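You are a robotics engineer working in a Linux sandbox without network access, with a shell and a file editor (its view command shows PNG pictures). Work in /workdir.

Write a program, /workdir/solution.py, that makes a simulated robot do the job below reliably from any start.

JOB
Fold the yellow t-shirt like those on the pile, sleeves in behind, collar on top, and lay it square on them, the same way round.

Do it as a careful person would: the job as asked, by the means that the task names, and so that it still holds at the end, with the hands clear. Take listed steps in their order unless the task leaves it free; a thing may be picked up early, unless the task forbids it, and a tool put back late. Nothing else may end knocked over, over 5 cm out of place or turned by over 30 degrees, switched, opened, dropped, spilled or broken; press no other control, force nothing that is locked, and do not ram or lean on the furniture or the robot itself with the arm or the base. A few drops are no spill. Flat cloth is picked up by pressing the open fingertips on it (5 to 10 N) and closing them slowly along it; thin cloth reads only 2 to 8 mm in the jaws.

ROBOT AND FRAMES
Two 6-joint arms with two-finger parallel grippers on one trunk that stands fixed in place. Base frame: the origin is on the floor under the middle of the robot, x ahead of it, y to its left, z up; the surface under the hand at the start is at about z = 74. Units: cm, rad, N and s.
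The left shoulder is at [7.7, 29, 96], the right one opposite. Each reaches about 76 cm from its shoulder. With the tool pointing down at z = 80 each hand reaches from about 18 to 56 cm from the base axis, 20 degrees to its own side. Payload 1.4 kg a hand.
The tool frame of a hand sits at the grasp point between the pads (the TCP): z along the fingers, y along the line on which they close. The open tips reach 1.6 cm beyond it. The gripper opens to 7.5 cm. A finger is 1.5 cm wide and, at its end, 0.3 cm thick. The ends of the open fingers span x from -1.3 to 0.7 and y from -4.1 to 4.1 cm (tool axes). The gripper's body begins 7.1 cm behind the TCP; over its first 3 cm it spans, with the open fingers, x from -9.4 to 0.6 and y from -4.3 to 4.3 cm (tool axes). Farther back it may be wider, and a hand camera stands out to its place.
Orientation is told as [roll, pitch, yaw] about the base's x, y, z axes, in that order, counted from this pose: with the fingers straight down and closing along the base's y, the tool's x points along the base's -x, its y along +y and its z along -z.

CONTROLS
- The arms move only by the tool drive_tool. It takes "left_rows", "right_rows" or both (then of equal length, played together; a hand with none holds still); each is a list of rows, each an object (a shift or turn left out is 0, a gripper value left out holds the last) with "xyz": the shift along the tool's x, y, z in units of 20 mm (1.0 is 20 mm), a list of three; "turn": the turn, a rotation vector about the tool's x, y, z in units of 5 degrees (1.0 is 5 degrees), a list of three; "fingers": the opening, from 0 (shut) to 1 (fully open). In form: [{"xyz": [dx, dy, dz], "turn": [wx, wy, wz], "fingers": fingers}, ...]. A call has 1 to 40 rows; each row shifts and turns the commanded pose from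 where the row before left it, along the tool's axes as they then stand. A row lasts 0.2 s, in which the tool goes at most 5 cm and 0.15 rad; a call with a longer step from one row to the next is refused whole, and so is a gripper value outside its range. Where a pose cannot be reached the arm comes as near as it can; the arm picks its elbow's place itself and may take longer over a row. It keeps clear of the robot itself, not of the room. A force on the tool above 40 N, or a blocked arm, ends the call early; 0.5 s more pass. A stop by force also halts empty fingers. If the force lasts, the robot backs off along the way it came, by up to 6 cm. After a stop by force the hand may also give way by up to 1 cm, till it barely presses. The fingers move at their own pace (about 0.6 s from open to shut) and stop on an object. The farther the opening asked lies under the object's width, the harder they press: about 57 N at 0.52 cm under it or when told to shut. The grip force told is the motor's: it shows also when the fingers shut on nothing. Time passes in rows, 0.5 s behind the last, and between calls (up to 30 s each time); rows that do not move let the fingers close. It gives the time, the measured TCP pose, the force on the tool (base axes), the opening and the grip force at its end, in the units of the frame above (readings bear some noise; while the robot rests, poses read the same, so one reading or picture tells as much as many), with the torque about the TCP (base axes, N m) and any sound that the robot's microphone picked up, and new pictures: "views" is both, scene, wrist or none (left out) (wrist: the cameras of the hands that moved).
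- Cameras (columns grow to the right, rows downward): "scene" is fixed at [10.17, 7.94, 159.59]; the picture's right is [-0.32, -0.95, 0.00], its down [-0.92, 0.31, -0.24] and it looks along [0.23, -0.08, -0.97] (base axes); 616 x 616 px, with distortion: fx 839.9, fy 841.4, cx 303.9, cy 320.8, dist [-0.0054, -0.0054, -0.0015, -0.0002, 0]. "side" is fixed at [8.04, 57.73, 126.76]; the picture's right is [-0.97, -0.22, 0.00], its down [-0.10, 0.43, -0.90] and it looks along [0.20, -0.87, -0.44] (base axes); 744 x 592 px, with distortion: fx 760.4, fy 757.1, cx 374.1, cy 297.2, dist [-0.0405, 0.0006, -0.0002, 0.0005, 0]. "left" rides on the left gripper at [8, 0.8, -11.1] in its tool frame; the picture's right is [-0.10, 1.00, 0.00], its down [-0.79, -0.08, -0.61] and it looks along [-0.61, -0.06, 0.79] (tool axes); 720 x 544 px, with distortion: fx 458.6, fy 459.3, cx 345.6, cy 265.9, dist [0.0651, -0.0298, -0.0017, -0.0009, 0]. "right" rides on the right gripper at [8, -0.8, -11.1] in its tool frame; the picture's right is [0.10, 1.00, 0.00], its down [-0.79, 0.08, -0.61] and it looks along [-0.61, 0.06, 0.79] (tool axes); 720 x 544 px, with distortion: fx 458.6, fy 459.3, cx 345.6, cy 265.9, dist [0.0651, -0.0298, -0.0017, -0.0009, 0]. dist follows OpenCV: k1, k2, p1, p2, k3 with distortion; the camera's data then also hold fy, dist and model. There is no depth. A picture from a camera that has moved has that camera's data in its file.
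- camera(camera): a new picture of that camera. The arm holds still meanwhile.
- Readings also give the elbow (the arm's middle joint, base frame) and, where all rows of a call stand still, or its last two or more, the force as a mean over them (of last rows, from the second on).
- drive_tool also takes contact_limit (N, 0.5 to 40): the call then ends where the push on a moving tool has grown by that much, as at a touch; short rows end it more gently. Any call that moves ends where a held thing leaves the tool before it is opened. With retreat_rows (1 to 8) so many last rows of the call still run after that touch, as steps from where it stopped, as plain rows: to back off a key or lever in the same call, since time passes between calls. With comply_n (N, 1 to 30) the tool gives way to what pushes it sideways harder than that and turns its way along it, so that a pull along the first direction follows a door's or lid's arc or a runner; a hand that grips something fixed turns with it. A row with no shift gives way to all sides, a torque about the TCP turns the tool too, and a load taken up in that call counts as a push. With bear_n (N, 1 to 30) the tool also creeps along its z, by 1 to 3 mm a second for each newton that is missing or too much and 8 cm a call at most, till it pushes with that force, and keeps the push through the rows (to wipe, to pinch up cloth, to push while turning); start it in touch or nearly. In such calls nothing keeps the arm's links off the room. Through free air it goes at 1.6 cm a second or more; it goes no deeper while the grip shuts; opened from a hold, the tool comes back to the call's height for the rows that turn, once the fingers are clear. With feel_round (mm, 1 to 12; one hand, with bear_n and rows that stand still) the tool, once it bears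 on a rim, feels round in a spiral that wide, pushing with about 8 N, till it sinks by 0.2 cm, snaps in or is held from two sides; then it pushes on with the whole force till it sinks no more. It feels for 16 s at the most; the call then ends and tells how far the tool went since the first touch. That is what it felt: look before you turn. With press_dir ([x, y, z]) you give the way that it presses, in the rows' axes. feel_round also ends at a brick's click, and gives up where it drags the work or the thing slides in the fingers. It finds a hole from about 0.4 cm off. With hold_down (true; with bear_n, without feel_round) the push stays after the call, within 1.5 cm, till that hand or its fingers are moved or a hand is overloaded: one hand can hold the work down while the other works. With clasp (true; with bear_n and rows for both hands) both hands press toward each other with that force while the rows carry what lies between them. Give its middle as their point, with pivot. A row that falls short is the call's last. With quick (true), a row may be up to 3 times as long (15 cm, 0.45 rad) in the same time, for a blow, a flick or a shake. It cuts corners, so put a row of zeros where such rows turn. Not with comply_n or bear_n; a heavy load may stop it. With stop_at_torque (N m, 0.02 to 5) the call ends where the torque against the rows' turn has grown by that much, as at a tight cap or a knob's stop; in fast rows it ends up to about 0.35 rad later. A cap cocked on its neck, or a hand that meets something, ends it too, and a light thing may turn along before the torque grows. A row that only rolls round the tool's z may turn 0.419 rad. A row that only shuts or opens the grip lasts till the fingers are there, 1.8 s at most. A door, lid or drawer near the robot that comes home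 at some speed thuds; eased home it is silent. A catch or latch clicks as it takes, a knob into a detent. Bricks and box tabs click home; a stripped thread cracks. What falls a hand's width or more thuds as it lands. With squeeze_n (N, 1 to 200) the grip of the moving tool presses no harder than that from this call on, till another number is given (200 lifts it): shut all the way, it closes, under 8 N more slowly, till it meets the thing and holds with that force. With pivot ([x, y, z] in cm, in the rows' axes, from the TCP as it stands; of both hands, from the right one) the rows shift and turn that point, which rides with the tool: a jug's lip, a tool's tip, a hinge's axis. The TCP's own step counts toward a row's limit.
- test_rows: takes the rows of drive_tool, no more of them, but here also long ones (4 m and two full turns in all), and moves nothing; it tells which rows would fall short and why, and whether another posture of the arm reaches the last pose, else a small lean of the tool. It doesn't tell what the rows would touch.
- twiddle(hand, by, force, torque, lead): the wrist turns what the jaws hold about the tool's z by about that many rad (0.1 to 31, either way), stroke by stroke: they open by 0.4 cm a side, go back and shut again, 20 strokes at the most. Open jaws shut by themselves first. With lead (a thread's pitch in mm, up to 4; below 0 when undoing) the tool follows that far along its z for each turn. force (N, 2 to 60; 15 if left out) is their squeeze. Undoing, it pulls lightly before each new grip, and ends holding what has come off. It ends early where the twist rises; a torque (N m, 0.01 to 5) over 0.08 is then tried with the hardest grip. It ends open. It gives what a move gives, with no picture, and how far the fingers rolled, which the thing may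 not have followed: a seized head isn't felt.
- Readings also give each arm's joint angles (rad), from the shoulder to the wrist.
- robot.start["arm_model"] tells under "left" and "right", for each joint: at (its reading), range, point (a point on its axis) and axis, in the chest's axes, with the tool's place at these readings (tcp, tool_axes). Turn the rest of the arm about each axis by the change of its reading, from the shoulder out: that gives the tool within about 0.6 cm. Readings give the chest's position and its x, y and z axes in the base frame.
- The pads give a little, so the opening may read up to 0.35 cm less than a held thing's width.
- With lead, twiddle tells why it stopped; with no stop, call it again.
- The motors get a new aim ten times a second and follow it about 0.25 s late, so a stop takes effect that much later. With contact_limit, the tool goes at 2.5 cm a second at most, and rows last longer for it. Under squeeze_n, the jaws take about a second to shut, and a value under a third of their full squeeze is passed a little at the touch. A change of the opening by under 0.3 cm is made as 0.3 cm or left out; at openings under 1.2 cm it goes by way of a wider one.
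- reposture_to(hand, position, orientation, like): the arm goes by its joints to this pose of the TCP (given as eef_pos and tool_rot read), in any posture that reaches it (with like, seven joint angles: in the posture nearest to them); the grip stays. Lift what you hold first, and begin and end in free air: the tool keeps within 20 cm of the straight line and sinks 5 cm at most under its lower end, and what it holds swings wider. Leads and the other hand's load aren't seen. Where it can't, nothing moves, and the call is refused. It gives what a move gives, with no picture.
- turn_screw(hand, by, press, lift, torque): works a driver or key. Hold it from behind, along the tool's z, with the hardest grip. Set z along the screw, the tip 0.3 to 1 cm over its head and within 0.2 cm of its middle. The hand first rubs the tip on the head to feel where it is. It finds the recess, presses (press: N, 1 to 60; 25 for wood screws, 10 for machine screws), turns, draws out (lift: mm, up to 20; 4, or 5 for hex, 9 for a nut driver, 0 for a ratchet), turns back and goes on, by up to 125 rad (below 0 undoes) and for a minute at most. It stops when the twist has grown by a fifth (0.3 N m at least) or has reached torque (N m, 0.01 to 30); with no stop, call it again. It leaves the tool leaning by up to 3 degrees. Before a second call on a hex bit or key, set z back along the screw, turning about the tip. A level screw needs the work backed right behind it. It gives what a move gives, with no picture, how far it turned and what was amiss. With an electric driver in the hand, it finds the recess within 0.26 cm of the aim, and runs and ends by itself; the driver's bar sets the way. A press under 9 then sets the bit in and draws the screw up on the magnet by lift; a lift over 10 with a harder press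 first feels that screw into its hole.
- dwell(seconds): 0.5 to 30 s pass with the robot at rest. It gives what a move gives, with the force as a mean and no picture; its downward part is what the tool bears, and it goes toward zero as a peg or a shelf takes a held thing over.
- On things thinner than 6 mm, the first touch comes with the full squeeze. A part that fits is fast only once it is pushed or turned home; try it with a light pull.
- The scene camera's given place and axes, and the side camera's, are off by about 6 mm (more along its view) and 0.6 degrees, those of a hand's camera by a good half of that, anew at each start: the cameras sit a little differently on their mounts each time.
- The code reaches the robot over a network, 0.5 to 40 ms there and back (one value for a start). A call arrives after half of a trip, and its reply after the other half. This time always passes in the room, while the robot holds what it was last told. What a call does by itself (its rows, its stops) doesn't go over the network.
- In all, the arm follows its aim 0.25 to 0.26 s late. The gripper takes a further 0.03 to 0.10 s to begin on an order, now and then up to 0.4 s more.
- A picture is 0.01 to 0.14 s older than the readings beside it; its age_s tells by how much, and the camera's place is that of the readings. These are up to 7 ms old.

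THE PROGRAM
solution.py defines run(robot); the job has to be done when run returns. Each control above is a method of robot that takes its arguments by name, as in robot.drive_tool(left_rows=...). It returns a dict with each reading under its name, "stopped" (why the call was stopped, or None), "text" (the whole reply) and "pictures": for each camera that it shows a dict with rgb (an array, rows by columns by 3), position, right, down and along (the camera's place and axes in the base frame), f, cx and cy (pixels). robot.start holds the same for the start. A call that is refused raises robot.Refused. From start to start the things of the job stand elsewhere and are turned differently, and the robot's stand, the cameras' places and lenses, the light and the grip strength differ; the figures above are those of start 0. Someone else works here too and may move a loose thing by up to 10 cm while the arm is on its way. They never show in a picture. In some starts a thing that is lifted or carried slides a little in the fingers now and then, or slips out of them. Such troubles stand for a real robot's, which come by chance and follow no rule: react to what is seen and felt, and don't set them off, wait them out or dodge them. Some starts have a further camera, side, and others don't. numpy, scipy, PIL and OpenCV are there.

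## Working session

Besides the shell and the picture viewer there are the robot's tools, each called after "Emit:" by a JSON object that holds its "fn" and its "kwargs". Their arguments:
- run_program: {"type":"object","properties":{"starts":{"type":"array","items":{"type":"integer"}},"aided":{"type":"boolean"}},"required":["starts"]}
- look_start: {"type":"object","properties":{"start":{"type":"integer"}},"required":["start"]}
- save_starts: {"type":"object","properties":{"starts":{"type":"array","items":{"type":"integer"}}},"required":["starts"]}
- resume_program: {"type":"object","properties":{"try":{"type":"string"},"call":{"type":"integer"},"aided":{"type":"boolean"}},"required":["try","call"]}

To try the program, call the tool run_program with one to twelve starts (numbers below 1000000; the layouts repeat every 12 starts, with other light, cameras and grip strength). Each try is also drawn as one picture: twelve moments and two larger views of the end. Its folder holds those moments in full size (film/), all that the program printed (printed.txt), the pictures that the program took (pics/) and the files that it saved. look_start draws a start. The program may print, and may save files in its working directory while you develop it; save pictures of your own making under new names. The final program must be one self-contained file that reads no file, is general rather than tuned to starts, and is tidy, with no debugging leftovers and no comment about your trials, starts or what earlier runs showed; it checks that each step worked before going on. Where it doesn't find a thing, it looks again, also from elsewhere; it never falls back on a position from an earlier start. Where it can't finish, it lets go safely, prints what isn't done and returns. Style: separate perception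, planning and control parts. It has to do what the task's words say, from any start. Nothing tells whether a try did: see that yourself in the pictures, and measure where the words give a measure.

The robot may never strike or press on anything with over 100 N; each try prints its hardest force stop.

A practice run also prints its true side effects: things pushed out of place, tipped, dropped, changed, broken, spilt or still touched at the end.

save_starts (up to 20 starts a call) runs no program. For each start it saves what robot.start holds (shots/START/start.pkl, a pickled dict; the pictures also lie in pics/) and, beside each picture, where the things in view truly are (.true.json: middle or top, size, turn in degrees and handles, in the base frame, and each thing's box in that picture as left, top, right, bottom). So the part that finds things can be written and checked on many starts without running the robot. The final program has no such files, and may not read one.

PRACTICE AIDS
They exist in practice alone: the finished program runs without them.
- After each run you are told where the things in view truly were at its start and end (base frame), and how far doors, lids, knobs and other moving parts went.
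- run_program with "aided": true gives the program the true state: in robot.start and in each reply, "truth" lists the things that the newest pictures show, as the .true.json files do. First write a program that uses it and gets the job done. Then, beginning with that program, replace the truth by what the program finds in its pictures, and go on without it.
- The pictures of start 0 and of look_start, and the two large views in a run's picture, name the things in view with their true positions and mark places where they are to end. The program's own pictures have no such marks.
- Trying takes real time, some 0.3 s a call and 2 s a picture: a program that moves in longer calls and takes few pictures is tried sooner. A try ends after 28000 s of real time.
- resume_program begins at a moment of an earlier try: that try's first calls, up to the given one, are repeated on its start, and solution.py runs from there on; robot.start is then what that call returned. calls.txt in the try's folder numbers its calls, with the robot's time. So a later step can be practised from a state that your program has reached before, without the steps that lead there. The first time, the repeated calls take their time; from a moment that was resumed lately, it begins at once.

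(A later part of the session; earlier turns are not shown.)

View /workdir/v/a.jpg

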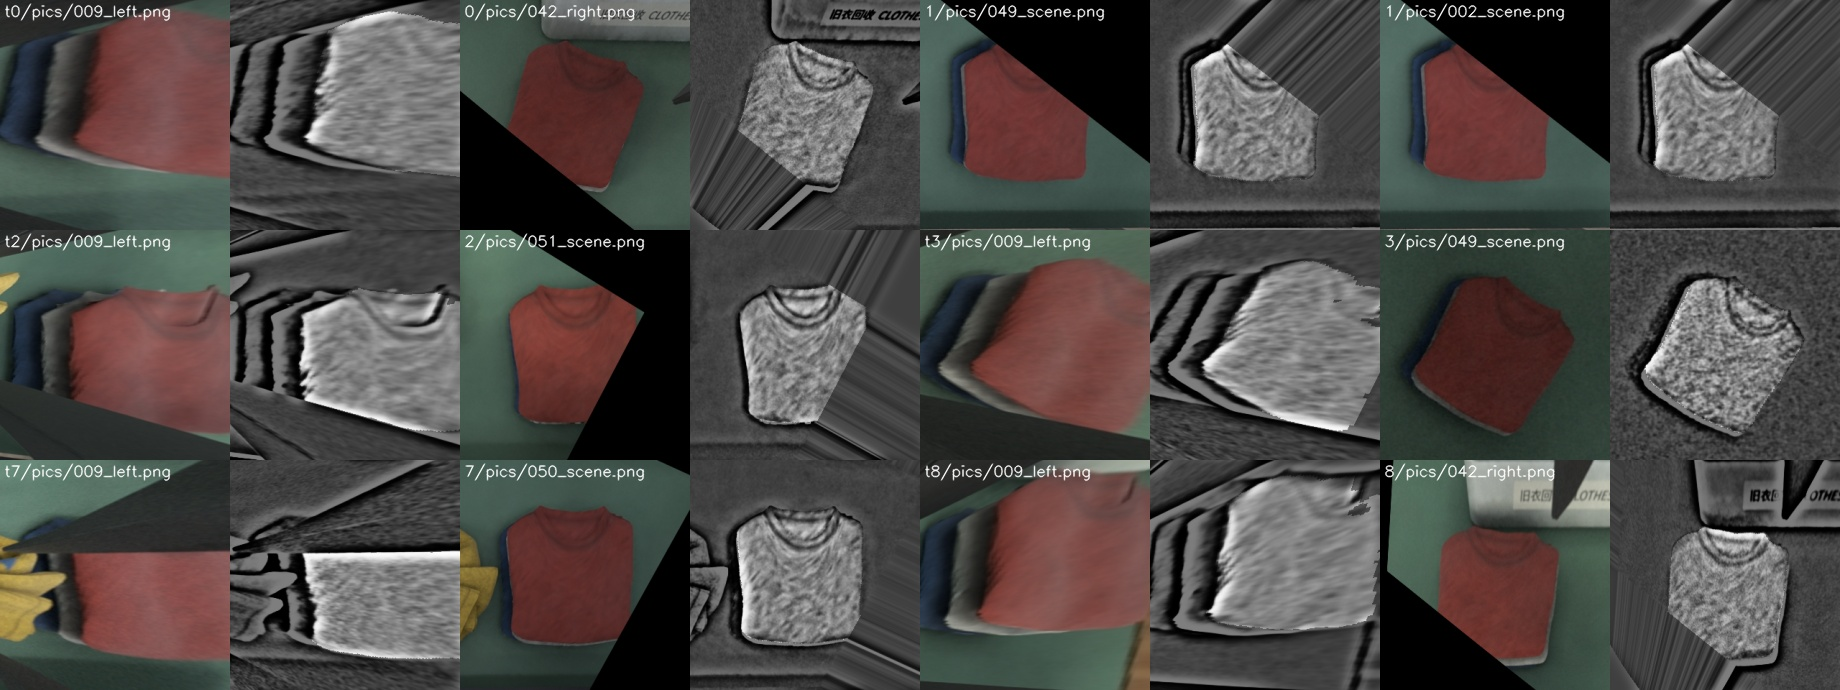

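```bash
cd /workdir; ls; ls src exp dev tools; wc -l src/* exp/* dev/*.py tools/*; cat src/a_geometry.py src/b_cameras.py
```

```text
dev
exp
pics
runs
shots
solution.py
src
start0
tools
v
dev:
__pycache__
ba.py
ba2.py
ba3.py
cam.py
col.npz
ctl.py
devtools.py
fake.py
fit_test.py
fitcol.py
fitcol2.py
kin.py
lib.py
match.py
t.py

exp:
calib.py
common.py
e1.py
e2.py
e3.py

src:
a_geometry.py
b_cameras.py
c1_scene.py
c2_shirt.py
d_motion.py
f_control.py
g_skills.py

tools:
build.py
last.sh
sheet.py
show.sh
tops.py
   228 src/a_geometry.py
   169 src/b_cameras.py
   126 src/c1_scene.py
   117 src/c2_shirt.py
   172 src/d_motion.py
   125 src/f_control.py
   118 src/g_skills.py
    16 exp/calib.py
    71 exp/common.py
    17 exp/e1.py
    18 exp/e2.py
    30 exp/e3.py
    48 dev/ba.py
    52 dev/ba2.py
    68 dev/ba3.py
    31 dev/cam.py
   136 dev/ctl.py
    46 dev/devtools.py
    43 dev/fake.py
    20 dev/fit_test.py
    28 dev/fitcol.py
    25 dev/fitcol2.py
    38 dev/kin.py
  1057 dev/lib.py
    36 dev/match.py
    26 dev/t.py
    11 tools/build.py
     4 tools/last.sh
    20 tools/sheet.py
     3 tools/show.sh
    28 tools/tops.py
  2927 total
import math
from dataclasses import dataclass, replace
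from functools import cached_property

import cv2
import numpy as np
from scipy import ndimage, optimize
from scipy.spatial import cKDTree
from scipy.spatial.distance import cdist
from scipy.spatial.transform import Rotation

cv2.setNumThreads(1)

# ======================================================================================
# Geometry (base frame, cm and rad)
# ======================================================================================

HANDS = ("left", "right")
OTHER = {"left": "right", "right": "left"}
SIDE = {"left": 1.0, "right": -1.0}
UP = np.array([0.0, 0.0, 1.0])
FINGERS_DOWN = np.diag([-1.0, 1.0, -1.0])
TIP = 1.6          # the fingertips reach this far beyond the TCP
JAW = 7.5          # widest opening
TABLE_Z = 74.0
TRAVEL = 13.0      # at this height the fingertips pass over all that lies on the table


class Trouble(Exception):
    """A step did not work; the caller looks again and tries anew."""


def unit(v):
    v = np.asarray(v, float)
    return v / np.maximum(np.linalg.norm(v, axis=-1, keepdims=True), 1e-9)


def length(v):
    return np.linalg.norm(v, axis=-1)


def wrap(angle):
    return (angle + np.pi) % (2 * np.pi) - np.pi


def heading(v):
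    v = np.asarray(v)
    return np.arctan2(v[..., 1], v[..., 0])


def direction(angle):
    return np.stack([np.cos(angle), np.sin(angle)], -1)


def left_of(v):
    v = np.asarray(v)
    return np.stack([-v[..., 1], v[..., 0]], -1)


def above(xy, height):
    """Points at a height over the table."""
    xy = np.asarray(xy, float)[..., :2]
    return np.concatenate([xy, np.broadcast_to(TABLE_Z + np.asarray(height), xy.shape[:-1])[..., None]], -1)


def rotation(vector):
    vector = np.asarray(vector, float)
    return Rotation.from_rotvec(vector.reshape(-1, 3)).as_matrix().reshape(vector.shape + (3,))


def rotation_vector(matrix):
    return Rotation.from_matrix(matrix).as_rotvec()


def tool_axes(yaw, lean):
    """Fingers down, turned by yaw, then leaned so that they point toward the level vector lean."""
    yaw, lean = np.asarray(yaw, float), np.asarray(lean, float)
    tilt = np.stack([lean[..., 1], -lean[..., 0], np.zeros(lean.shape[:-1])], -1)
    return rotation(tilt) @ rotation(yaw[..., None] * UP) @ FINGERS_DOWN


def yaw_and_lean(axes):
    """The inverse of tool_axes."""
    fingers = axes[:, 2]
    lean = unit(fingers[:2]) * math.acos(np.clip(-fingers[2], -1, 1))
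    upright = rotation([-lean[1], lean[0], 0.0]) @ axes
    return math.atan2(-upright[1, 0], -upright[0, 0]), lean


class ArmModel:
    """Closed-form kinematics of one arm, and its shape as a set of balls."""

    # link (0 forearm, 1 wrist, 2 tool), centre in that link's axes, radius
    BALLS = np.array([
        [0, 0.0, 0.0, 0.0, 5.1], [0, -4.0, 0.2, 8.1, 4.2], [0, 0.2, 0.8, 15.6, 3.5],
        [1, 1.7, 0.0, 0.0, 2.5], [1, -10.5, 0.0, 8.4, 2.5], [1, -5.0, 0.0, 7.5, 2.0], [1, 0.2, 0.9, 7.5, 1.5],
        [2, -3.5, 0.0, -11.5, 3.5], [2, -1.5, 3.0, -8.6, 2.0], [2, -1.5, -3.0, -8.6, 2.0],
        [2, -8.5, 4.0, -7.8, 2.0], [2, -8.5, -3.5, -7.8, 2.0], [2, 8.2, 0.0, -13.0, 1.7], [2, 3.0, 0.0, -14.0, 1.5],
        [2, -3.0, 3.5, -3.8, 1.8], [2, -3.0, -3.5, -3.8, 1.8], [2, 0.0, 3.0, 0.0, 1.2], [2, 0.0, -3.0, 0.0, 1.2]])
    BODY = slice(0, 14)      # all but the fingers
    HAND = slice(3, None)

    def __init__(self, start, hand):
        model = start["arm_model"][hand]
        chest = np.array(start["chest position"])
        point, axis, at = np.array(model["point"]) + chest, np.array(model["axis"]), model["at"]
        forearm = point[4] - point[3]
        wrist = point[5] + axis[5] * ((point[6] - point[5]) @ axis[5])
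        self.side = SIDE[hand]
        self.range = np.delete(np.array(model["range"]), 2, 0)
        self.base, self.shoulder_z = point[0, :2], point[1, 2]
        self.shoulder_out = length(point[1, :2] - point[0, :2])
        self.links = length(point[3] - point[1]), length(forearm), length(wrist - point[4])
        self.crank = at[1] + at[3] - math.atan2(length(forearm[:2]), forearm[2])
        self.wrist = np.array(model["tool_axes"]) @ (wrist - np.array(model["tcp"]) - chest)

    def bearing(self, point):
        return heading(np.asarray(point)[..., :2] - self.base)

    def distance(self, point):
        return length(np.asarray(point)[..., :2] - self.base)

    def solve(self, tip, axes):
        """Joint angles, reach to spare (cm) and ball centres for fingertips at tip; takes stacks of poses."""
        upper, fore, neck = self.links
        fingers = axes[..., 2]
        tcp = tip - TIP * fingers
        wrist = tcp + axes @ self.wrist
        bearing = self.bearing(wrist)
        out = np.stack([np.cos(bearing), np.sin(bearing), 0 * bearing], -1)
        across = np.cross(UP, out)

        def frame(angle):
            sin, cos = np.sin(angle)[..., None], np.cos(angle)[..., None]
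            return np.stack([cos * out - sin * UP, across, sin * out + cos * UP], -1)

        pitch = np.arctan2((fingers * out).sum(-1), fingers[..., 2]) % (2 * np.pi)
        radius = self.distance(wrist) - self.shoulder_out - neck * np.sin(pitch)
        rise = wrist[..., 2] - self.shoulder_z - neck * np.cos(pitch)
        span = np.hypot(radius, rise)
        bend = np.arccos(np.clip((span ** 2 - upper ** 2 - fore ** 2) / (2 * upper * fore), -1, 1))
        shoulder = np.arctan2(radius, rise) - np.arctan2(fore * np.sin(bend), upper + fore * np.cos(bend))
        fore_axes, wrist_axes = frame(shoulder + bend), frame(pitch)
        hinge = wrist_axes[..., 0]
        roll = np.arctan2((axes[..., 0] * np.cross(fingers, hinge)).sum(-1), (axes[..., 0] * hinge).sum(-1))
        swing = np.arcsin(np.clip((fingers * across).sum(-1), -1, 1))
        joints = np.stack([-self.side * bearing, shoulder, bend + self.crank, pitch - shoulder - bend - self.crank,
                           np.pi / 2 + self.side * swing, -self.side * roll], -1)
        knuckle = wrist - neck * wrist_axes[..., 2]
        frames = (knuckle - fore * fore_axes[..., 2], fore_axes), (knuckle, wrist_axes), (tcp, axes)
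        balls = [origin[..., None, :] + self.BALLS[self.BALLS[:, 0] == i, 1:4] @ np.swapaxes(link, -1, -2)
                 for i, (origin, link) in enumerate(frames)]
        return joints, upper + fore - span, np.concatenate(balls, -2)

    def joint_room(self, joints):
        return np.minimum(joints - self.range[:, 0], self.range[:, 1] - joints).min(-1)

    def twists(self, tip, axes):
        """For each joint, the tool's turn and the tip's shift as that joint turns by one rad."""
        wrist = tip - TIP * axes[:, 2] + axes @ self.wrist
        shoulder, elbow, pitch = np.cumsum(self.solve(tip, axes)[0][1:4]) - [0, self.crank, 0]
        out = np.r_[direction(self.bearing(wrist)), 0.0]
        across = np.cross(UP, out)
        pivots = [np.r_[self.base, self.shoulder_z]]
        pivots.append(pivots[0] + self.shoulder_out * out)
        for link, slope in zip(self.links, (shoulder, elbow, pitch)):
            pivots.append(pivots[-1] + link * (math.sin(slope) * out + math.cos(slope) * UP))
        hinges = np.array([UP, across, across, across, math.cos(pitch) * out - math.sin(pitch) * UP, axes[:, 2]])
        return np.hstack([hinges, np.cross(hinges, tip - np.array(pivots + [wrist]))])


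class Grid:
    """Square cells on the table; the first index runs along x, the second along y."""

    def __init__(self, low, high, step):
        self.low, self.step = np.asarray(low, float)[:2], step
        self.shape = tuple(np.round((np.asarray(high)[:2] - self.low) / step).astype(int))

    @classmethod
    def around(cls, centre, radius, step):
        return cls(np.asarray(centre)[:2] - radius, np.asarray(centre)[:2] + radius, step)

    def points(self):
        return self.place(np.moveaxis(np.indices(self.shape), 0, -1))

    def place(self, cells):
        return self.low + self.step * np.asarray(cells)

    def cells(self, points):
        return (np.asarray(points)[..., :2] - self.low) / self.step

    def read(self, layer, points):
        cells = np.clip(np.round(self.cells(points)).astype(int), 0, np.array(self.shape) - 1)
        return layer[cells[..., 0], cells[..., 1]]

    def sample(self, layer, points):
        """Like read, but between the cells too."""
        cells = self.cells(points)
        values = ndimage.map_coordinates(layer, cells.reshape(-1, 2).T, order=1, mode="nearest", output=float)
        return values.reshape(cells.shape[:-1])

    def fill(self, polygon):
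        corners = np.round(self.cells(polygon)[:, ::-1] * 16).astype(np.int32)
        return cv2.fillPoly(np.zeros(self.shape, np.uint8), [corners], 1, shift=4) > 0

    def hull(self, points):
        return self.fill(cv2.convexHull(points.astype(np.float32))[:, 0])

    def outline(self, mask):
        """The outer edge of the mask's largest part, counter-clockwise."""
        contours = cv2.findContours(mask.astype(np.uint8), cv2.RETR_EXTERNAL, cv2.CHAIN_APPROX_NONE)[0]
        return self.place(max(contours, key=cv2.contourArea)[:, 0, ::-1])

    def depth(self, mask):
        """Distance from the mask's edge: positive inside, negative outside."""
        inside, outside = (cv2.distanceTransform(part.astype(np.uint8), cv2.DIST_L2, 5) for part in (mask, ~mask))
        return (np.clip(inside - 0.5, 0, 1e4) - np.clip(outside - 0.5, 0, 1e4)) * self.step

    def grow(self, mask, by):
        return self.depth(mask) > -by

    def area(self, mask):
        return mask.sum() * self.step ** 2


def largest_part(mask):
    labels, count = ndimage.label(mask)
    return labels == 1 + np.bincount(labels.ravel())[1:].argmax() if count else mask


# ======================================================================================
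# Perception: cameras and their calibration
# ======================================================================================

NOTHING, UNKNOWN, TABLE, YELLOW, RED, BLUE = range(6)


def colour_classes(rgb):
    """Sorts pixels by two log ratios: one that a colour cast leaves alone, one taken against the table's."""
    red, green, blue = cv2.split(np.log(cv2.GaussianBlur(rgb.astype(np.float32), (0, 0), 1.0) + 4))
    greenish, warmth = green - red + 0.8 * (green - blue), red - blue
    table = (greenish > 0.2) & (warmth < 0.35)
    warmth -= np.median(warmth[table]) if table.mean() > 0.02 else -0.1
    classes = np.full(greenish.shape, UNKNOWN, np.uint8)
    classes[greenish > 0.17] = TABLE
    classes[(greenish > 0.12) & (warmth > 0.55)] = YELLOW
    classes[greenish < -0.3] = RED
    classes[(greenish < 0.17) & (warmth < -0.2)] = BLUE
    return classes


class View:
    """A picture and its camera; hand_pose is the pose as read of the hand that bears the camera."""

    def __init__(self, name, picture, hand_pose=None):
        self.name, self.hand_pose = name, hand_pose
        self.rgb = np.asarray(picture["rgb"])
        self.focus = np.array([picture["f"], picture.get("fy", picture["f"])])
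        self.centre = np.array([picture["cx"], picture["cy"]])
        self.distortion = np.array(picture.get("dist", np.zeros(5)), float)
        self.given = np.array(picture["position"], float), np.array([picture[key] for key in ("right", "down", "along")])
        self.position, self.axes = self.given
        self.classes = colour_classes(self.rgb)

    def correct(self, twist):
        self.position, self.axes = self.given[0] + twist[3:], self.given[1] @ rotation(twist[:3]).T

    def project(self, points):
        local = (points - self.position) @ self.axes.T
        x, y = np.moveaxis(local[..., :2] / np.maximum(local[..., 2:], 1e-3), -1, 0)
        k1, k2, p1, p2, k3 = self.distortion
        r2 = np.minimum(x * x + y * y, 1.5)
        gain = 1 + r2 * (k1 + r2 * (k2 + r2 * k3))
        bent = np.stack([x * gain + 2 * p1 * x * y + p2 * (r2 + 2 * x * x),
                         y * gain + 2 * p2 * x * y + p1 * (r2 + 2 * y * y)], -1)
        return np.where((r2 < 1.5)[..., None], bent * self.focus + self.centre, -1e3)

    def from_above(self, grid, height):
        """Colour classes and log brightness as they lie on a level plane at that height."""
        pixels = self.project(above(grid.points(), height)).astype(np.float32)
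        shrink = grid.step * self.focus[0] * abs(self.axes[2, 2]) / (self.position[2] - TABLE_Z - height)
        shade = cv2.GaussianBlur(self.rgb.mean(-1, dtype=np.float32), (0, 0), max(0.6, 0.5 * shrink))
        return (cv2.remap(self.classes, pixels, None, cv2.INTER_NEAREST, borderValue=NOTHING),
                cv2.remap(np.log(shade + 10), pixels, None, cv2.INTER_LINEAR, borderMode=cv2.BORDER_REPLICATE))


def fine_pattern(shade, cells):
    """Creases, seams and weave, without the light's slow changes."""
    return np.tanh(8 * (shade - cv2.GaussianBlur(shade, (0, 0), cells)))


class Calibration:
    """Finds the joints' offsets and the cameras' true places from features that several views share."""

    HAND_SPREAD = np.array([0.02, 0.02, 0.02, 0.06, 0.03, 0.05] + [0.006] * 3 + [0.22] * 3)
    FIXED_SPREAD = np.array([0.007] * 3 + [0.4] * 3)
    PLAY = np.array([0.004, 0.004, 0.004, 0.012, 0.012, 0.015])     # of each joint, anew in each view

    def __init__(self, arms):
        self.arms = arms
        self.errors = {"left": np.zeros(12), "right": np.zeros(12), "scene": np.zeros(6)}

    def error_at(self, hand, tip, axes):
        twist = self.errors[hand][:6] @ self.arms[hand].twists(tip, axes)
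        return twist[3:], rotation(twist[:3])

    def true_pose(self, hand, tip, axes):
        """The pose that a hand has where it reads so."""
        shift, turn = self.error_at(hand, tip, axes)
        return tip + shift, turn @ axes

    def read_pose(self, hand, tip, axes):
        """What a hand reads where it has that pose."""
        read = tip, axes
        for _ in range(3):
            shift, turn = self.error_at(hand, *read)
            read = tip - shift, turn.T @ axes
        return read

    def effects(self, view):
        """The camera's turn and shift for each error."""
        if view.hand_pose is None:
            return np.eye(6)
        tip, axes = view.hand_pose
        joints = self.arms[view.name].twists(tip, axes)
        joints[:, 3:] += np.cross(joints[:, :3], view.given[0] - tip)
        return np.vstack([joints, np.kron(np.eye(2), axes.T)])

    def apply(self, view):
        view.correct(self.errors[view.name] @ self.effects(view))
        return view

    @staticmethod
    def features(view, centre):
        grid, height = Grid.around(centre, 16, 0.07), 2.0
        classes, shade = view.from_above(grid, height)
        picture = (127 + 127 * fine_pattern(shade, 12)).astype(np.uint8)
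        usable = grid.grow(classes == YELLOW, 0.4) & ~grid.grow(grid.grow(classes <= UNKNOWN, -0.2), 0.5)
        found, looks = cv2.SIFT_create(700, contrastThreshold=0.02).detectAndCompute(picture, usable.astype(np.uint8))
        if len(found) < 20:
            return None
        rays = unit(above(grid.place([point.pt[::-1] for point in found]), height) - view.position)
        return rays @ view.axes.T, looks, np.radians([point.angle for point in found])

    @staticmethod
    def shared(first, second):
        """Rays (in each camera's axes) to the features that two views have in common."""
        pairs = cv2.BFMatcher().knnMatch(first[1], second[1], k=2)
        pairs = np.array([(best.queryIdx, best.trainIdx) for best, other in pairs
                          if best.distance < 0.8 * other.distance], int).reshape(-1, 2)
        pairs = pairs[np.abs(wrap(first[2][pairs[:, 0]] - second[2][pairs[:, 1]])) < 0.5]
        if len(pairs) < 12:
            return None
        rays = first[0][pairs[:, 0]], second[0][pairs[:, 1]]
        fits = cv2.findEssentialMat(*(ray[:, :2] / ray[:, 2:] for ray in rays), np.eye(3), cv2.RANSAC, 0.999, 0.0025)[1]
        if fits is None or fits.sum() < 12:
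            return None
        keep = np.flatnonzero(fits)
        keep = keep[::math.ceil(len(keep) / 40)]
        return rays[0][keep], rays[1][keep]

    def fit(self, views, centre):
        """Adjusts to views of the shirt lying about centre; returns the names of the views that took part."""
        features = [self.features(view, centre) for view in views]
        links = [(i, j, self.shared(features[i], features[j])) for i in range(len(views)) for j in range(i)
                 if features[i] and features[j]]
        links = [link for link in links if link[2]]
        if not links:
            return []
        owners = [np.concatenate([np.full(len(link[2][0]), link[k]) for link in links]) for k in (0, 1)]
        rays = [np.concatenate([link[2][k] @ views[link[k]].given[1] for link in links]) for k in (0, 1)]
        first = {"left": 0, "right": 12, "scene": 24}
        spread = np.r_[self.HAND_SPREAD, self.HAND_SPREAD, self.FIXED_SPREAD, np.tile(self.PLAY, len(views))]
        effects = np.zeros((len(views), len(spread), 6))
        for i, view in enumerate(views):
            own = self.effects(view)
            effects[i, first[view.name]:first[view.name] + len(own)] = own
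            if view.hand_pose is not None:
                effects[i, 30 + 6 * i:36 + 6 * i] = own[:6]
        places = np.array([view.given[0] for view in views])

        def misfit(scaled, width):
            twists = (scaled * spread) @ effects
            turns, moved = rotation(twists[:, :3]), places + twists[:, 3:]
            a, b = (np.einsum("nij,nj->ni", turns[owners[k]], rays[k]) for k in (0, 1))
            base = moved[owners[1]] - moved[owners[0]]
            normals = np.cross(base, a), np.cross(base, b)
            miss = 500 * (normals[0] * b).sum(-1) / np.hypot(length(normals[0]), length(normals[1]))
            return np.r_[np.sign(miss) * width * np.sqrt(np.log1p((miss / width) ** 2)), scaled]

        scaled = np.zeros(len(spread))
        for width in (20.0, 3.0, 0.8):
            scaled = optimize.least_squares(misfit, scaled, args=(width,), max_nfev=8).x
        self.errors = {name: (scaled * spread)[first[name]:first[name] + len(self.errors[name])] for name in first}
        for view, twist in zip(views, (scaled * spread) @ effects):
            view.correct(twist)
        return [views[i].name for i in np.unique(owners)]
```

```bash
cd /workdir; cat src/c1_scene.py src/c2_shirt.py
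```

```text
# ======================================================================================
# Perception: the table and what lies on it
# ======================================================================================

class Room:
    """Where the table is bare, and how high the arms have to keep over each place."""

    GRID = Grid((-10, -90), (110, 90), 1.0)
    THINGS, WALL = 9.0, 70.0

    def __init__(self):
        self.seen = np.zeros((2,) + self.GRID.shape, bool)      # as bare table, as shirt
        self.pile = None
        self.margin = self.heights = None

    def add(self, view):
        classes = view.from_above(self.GRID, 0.0)[0]
        steep = unit(view.position - above(self.GRID.points(), 0.0))[..., 2] > 0.4
        self.seen |= [ndimage.binary_opening(classes == kind) & steep for kind in (TABLE, YELLOW)]

    def update(self):
        points = self.GRID.points()
        free = largest_part(self.seen.any(0))
        table = self.GRID.hull(points[free & self.seen[0]])
        free = ndimage.binary_closing(free, iterations=2) & table
        home = length(np.abs(points) - [6, 30]) < 32
        things = self.GRID.grow(table, -2.0) & ~free
        heights = np.where(self.GRID.hull(points[table | home]), self.THINGS * things, self.WALL)
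        if self.pile is not None:
            heights[self.GRID.fill(self.pile.corners(3.0))] = self.pile.height
            free &= ~self.GRID.fill(self.pile.corners(1.0))
        self.heights = TABLE_Z + ndimage.maximum_filter(heights, 5)
        self.margin = self.GRID.depth(free)

    def height(self, points):
        return self.GRID.read(self.heights, points)

    def clearance(self, points):
        """How far inside the bare table points lie."""
        return self.GRID.read(self.margin, points)


class TopView:
    """The shirt as seen from straight above, pieced together from views."""

    def __init__(self, grid, height):
        self.grid, self.height = grid, height
        self.classes = np.zeros(grid.shape, np.uint8)
        self.pattern = np.zeros(grid.shape, np.float32)
        self.colours = np.zeros(grid.shape + (3,), np.uint8)  # DEV

    def add(self, view):
        """Fills in what is not yet known."""
        classes, shade = view.from_above(self.grid, self.height)
        hidden = self.grid.grow(self.grid.grow(classes <= UNKNOWN, -0.45), 0.9)
        cloth = (classes == YELLOW).astype(np.float32)
        cells = 0.8 / self.grid.step
        level = cv2.GaussianBlur(shade * cloth, (0, 0), cells) / (cv2.GaussianBlur(cloth, (0, 0), cells) + 1e-4)
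        new = ~self.known & ~hidden
        self.classes[new] = classes[new]
        self.pattern[new] = (np.tanh(8 * (shade - level)) * cloth)[new]
        self.colours[new] = cv2.remap(view.rgb, view.project(above(self.grid.points(), self.height)).astype(np.float32), None, cv2.INTER_LINEAR)[new]  # DEV
        return self

    @property
    def known(self):
        return self.classes != NOTHING

    def shirt_mask(self):
        """The shirt with its print."""
        yellow = largest_part(ndimage.binary_opening(self.classes == YELLOW, iterations=2))
        printed = ndimage.binary_propagation(self.grid.grow(yellow, 0.3) & (self.classes == BLUE), mask=self.classes == BLUE)
        if yellow.any():
            yellow |= printed & self.grid.hull(self.grid.outline(yellow))
        return ndimage.binary_fill_holes(self.grid.grow(self.grid.grow(yellow, 0.3), -0.3) | yellow)

    def blind_spots(self):
        """Places where the shirt runs on out of sight, the widest gap first."""
        cloth = self.shirt_mask()
        labels, count = ndimage.label(self.grid.grow(cloth, 0.8) & ~cloth & ~self.known)
        parts = sorted((np.argwhere(labels == label + 1) for label in range(count)), key=len, reverse=True)
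        return [self.grid.place(part[length(part - part.mean(0)).argmin()])
                for part in parts if len(part) * self.grid.step ** 2 > 1.0]

    def finish(self):
        """Measures the shirt, once all views are in."""
        self.cloth = self.shirt_mask()
        if self.grid.area(self.cloth) < 60:
            raise Trouble("the shirt is not in sight")
        self.area, self.depth = self.grid.area(self.cloth), self.grid.depth(self.cloth)
        self.outline = self.grid.outline(self.cloth)
        self.edge = resample(self.outline, 130)
        self.points = self.grid.place(np.argwhere(self.cloth))
        self.centre = self.points.mean(0)
        printed = np.argwhere((self.depth > 0.4) & (self.classes == BLUE))
        self.print_at = self.grid.place(printed.mean(0)) if len(printed) * self.grid.step ** 2 > 3 else None
        return self

    def marks(self):
        """Layers by which views are matched: the cloth's edge and the pattern on it."""
        cloth, known = (self.classes == YELLOW).astype(np.float32), self.known.astype(np.float32)
        cells = 0.8 / self.grid.step
        edge = cloth - cv2.GaussianBlur(cloth, (0, 0), cells) / (cv2.GaussianBlur(known, (0, 0), cells) + 1e-4)
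        return np.dstack([edge * known, 0.3 * self.pattern])

    def offset(self, view, centre, radius, reach):
        """The shift that lays the view on this one about centre, and how well they then agree (0 to 1)."""
        step = self.grid.step
        rim, half = int(reach / step), int(radius / step)
        first = np.round(self.grid.cells(centre)).astype(int) - half
        other = TopView(Grid(self.grid.place(first), self.grid.place(first + 2 * half), step), self.height).add(view)
        pad = half + rim
        window = tuple(slice(low + pad - rim, low + pad + 2 * half + rim) for low in first)
        layers = np.pad(np.dstack([self.marks(), self.known]), ((pad, pad), (pad, pad), (0, 0)))[window]
        marks, known, other_marks = layers[..., :2], layers[..., 2], other.marks()

        def slide(wide, narrow):
            return cv2.matchTemplate(np.ascontiguousarray(wide, np.float32), narrow.astype(np.float32), cv2.TM_CCORR)

        energy = slide((marks ** 2).sum(-1), other.known) + slide(known, (other_marks ** 2).sum(-1))
        agreement = 2 * slide(marks, other_marks) / (energy + 0.3 / step ** 2)
        shifts = (np.moveaxis(np.indices(agreement.shape), 0, -1) - rim) * step
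        best = np.unravel_index((agreement - 0.1 * (length(shifts) / reach) ** 2).argmax(), agreement.shape)
        return shifts[best], float(agreement[best])


# ======================================================================================
# Perception: how the shirt lies
# ======================================================================================

def resample(polygon, count):
    closed = np.vstack([polygon, polygon[:1]])
    along = np.r_[0, np.cumsum(length(np.diff(closed, axis=0)))]
    steps = np.linspace(0, along[-1], count, endpoint=False)
    return np.stack([np.interp(steps, along, coordinate) for coordinate in closed.T], -1)


class Shirt:
    """The flat t-shirt: u runs from the hem to the collar, v to the side."""

    HEM, ARMPIT, CUFF, SHOULDER, COLLAR = np.array([(0, 14.1), (21, 14.1), (26.5, 22.4), (33.4, 12.9), (37.7, 5.1)])
    HALF = np.array([HEM, ARMPIT, (19.6, 17.5), CUFF, SHOULDER, (36.6, 6.0), COLLAR, (36.7, 2.0)])
    OUTLINE = np.vstack([HALF, HALF[::-1] * [1, -1]])
    MIDDLE, CHEST = np.array([(19.0, 0), (27.0, 0)])
    GRID = Grid((-45, -65), (85, 65), 0.25)
    DEPTH = GRID.depth(GRID.fill(OUTLINE))
    EDGE = resample(OUTLINE, 110)


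@dataclass
class Layout:
    """The shirt's pose on the table, and its folds in their order.

    A fold is a line in the shirt's frame: the heading of its normal, and its distance from the shirt's middle."""
    middle: np.ndarray
    turn: float
    folds: np.ndarray
    misfit: float = 0.0

    @property
    def axis(self):
        return direction(self.turn)

    def to_table(self, points):
        offset = np.asarray(points) - Shirt.MIDDLE
        return self.middle + offset[..., :1] * self.axis + offset[..., 1:] * left_of(self.axis)

    def to_shirt(self, points):
        return Shirt.MIDDLE + (np.asarray(points) - self.middle) @ np.array([self.axis, left_of(self.axis)]).T

    @staticmethod
    def beyond(fold, points):
        return (points - Shirt.MIDDLE) @ direction(fold[0]) - fold[1]

    def place(self, points):
        """Where points of the shirt lie on the table."""
        for fold in self.folds:
            points = points - 2 * np.maximum(self.beyond(fold, points), 0)[..., None] * direction(fold[0])
        return self.to_table(points)

    def depth(self, points):
        """How far inside the folded shirt's outline points on the table lie."""
        def inside(local, folds):
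            if not len(folds):
                return Shirt.GRID.sample(Shirt.DEPTH, local)
            beyond = self.beyond(folds[-1], local)
            mirrored = local - 2 * beyond[..., None] * direction(folds[-1][0])
            return np.minimum(np.maximum(inside(local, folds[:-1]), inside(mirrored, folds[:-1])), -beyond)
        return inside(self.to_shirt(points), self.folds)

    def fitted(self, top):
        """The nearest layout that matches the outline in a top view."""
        def layout(values):
            return Layout(values[:2], values[2], values[3:].reshape(-1, 2))

        def misses(values):
            trial = layout(values)
            return np.r_[trial.depth(top.edge), np.minimum(top.grid.sample(top.depth, trial.place(Shirt.EDGE)), 0)]

        first = np.r_[self.middle, self.turn, np.ravel(self.folds)]
        scale = np.r_[1, 1, 0.05, np.tile([0.05, 1], len(self.folds))]
        result = optimize.least_squares(misses, first, x_scale=scale, loss="soft_l1", f_scale=0.7, max_nfev=25)
        found = layout(result.x)
        found.misfit = math.sqrt(2 * result.cost / len(top.edge))
        return found


class Recogniser:
    """Explains the shirt's outline as that of a shirt that lies flat or is folded over once."""

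    PATCH = Grid((-33, -33), (33, 33), 1.0)
    TURNS = np.radians(np.arange(0, 360, 10))

    def __init__(self):
        self.folds = [np.zeros((0, 2))] + [np.array([[angle, offset]]) for offset in (1.5, 5, 8.5, 12, 15.5)
                                           for angle in np.radians(np.arange(0, 360, 15))]
        points, self.centres, shapes = self.PATCH.points().reshape(-1, 2), [], []
        for folds in self.folds:
            layout = Layout(np.zeros(2), 0.0, folds)
            self.centres.append(points[layout.depth(points) > 0].mean(0))
            shapes.append(layout.depth(points + self.centres[-1]) > 0)
        self.shapes = np.array(shapes, np.float32)

    def layout(self, top):
        points = self.PATCH.points().reshape(-1, 2)
        frames = [np.array([direction(turn), left_of(direction(turn))]) for turn in self.TURNS]
        seen = np.array([top.grid.read(top.cloth, top.centre + points @ frame) for frame in frames], np.float32)
        common = seen @ self.shapes.T
        overlap = common / (seen.sum(1)[:, None] + self.shapes.sum(1) - common)
        picks = [np.unravel_index(index, overlap.shape) for index in (-overlap).argsort(None)[:14]]
        picks.append((overlap[:, 0].argmax(), 0))
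        layouts = [Layout(top.centre - self.centres[j] @ frames[i], self.TURNS[i], self.folds[j]).fitted(top)
                   for i, j in picks]
        return min(layouts, key=lambda layout: layout.misfit + 0.1 * len(layout.folds) + self.stray_print(layout, top))

    @staticmethod
    def stray_print(layout, top):
        """A penalty where the print shows far from the chest."""
        if top.print_at is None:
            return 0.0
        return 0.1 * max(0.0, length(layout.place(Shirt.CHEST) - top.print_at) - 5)
```

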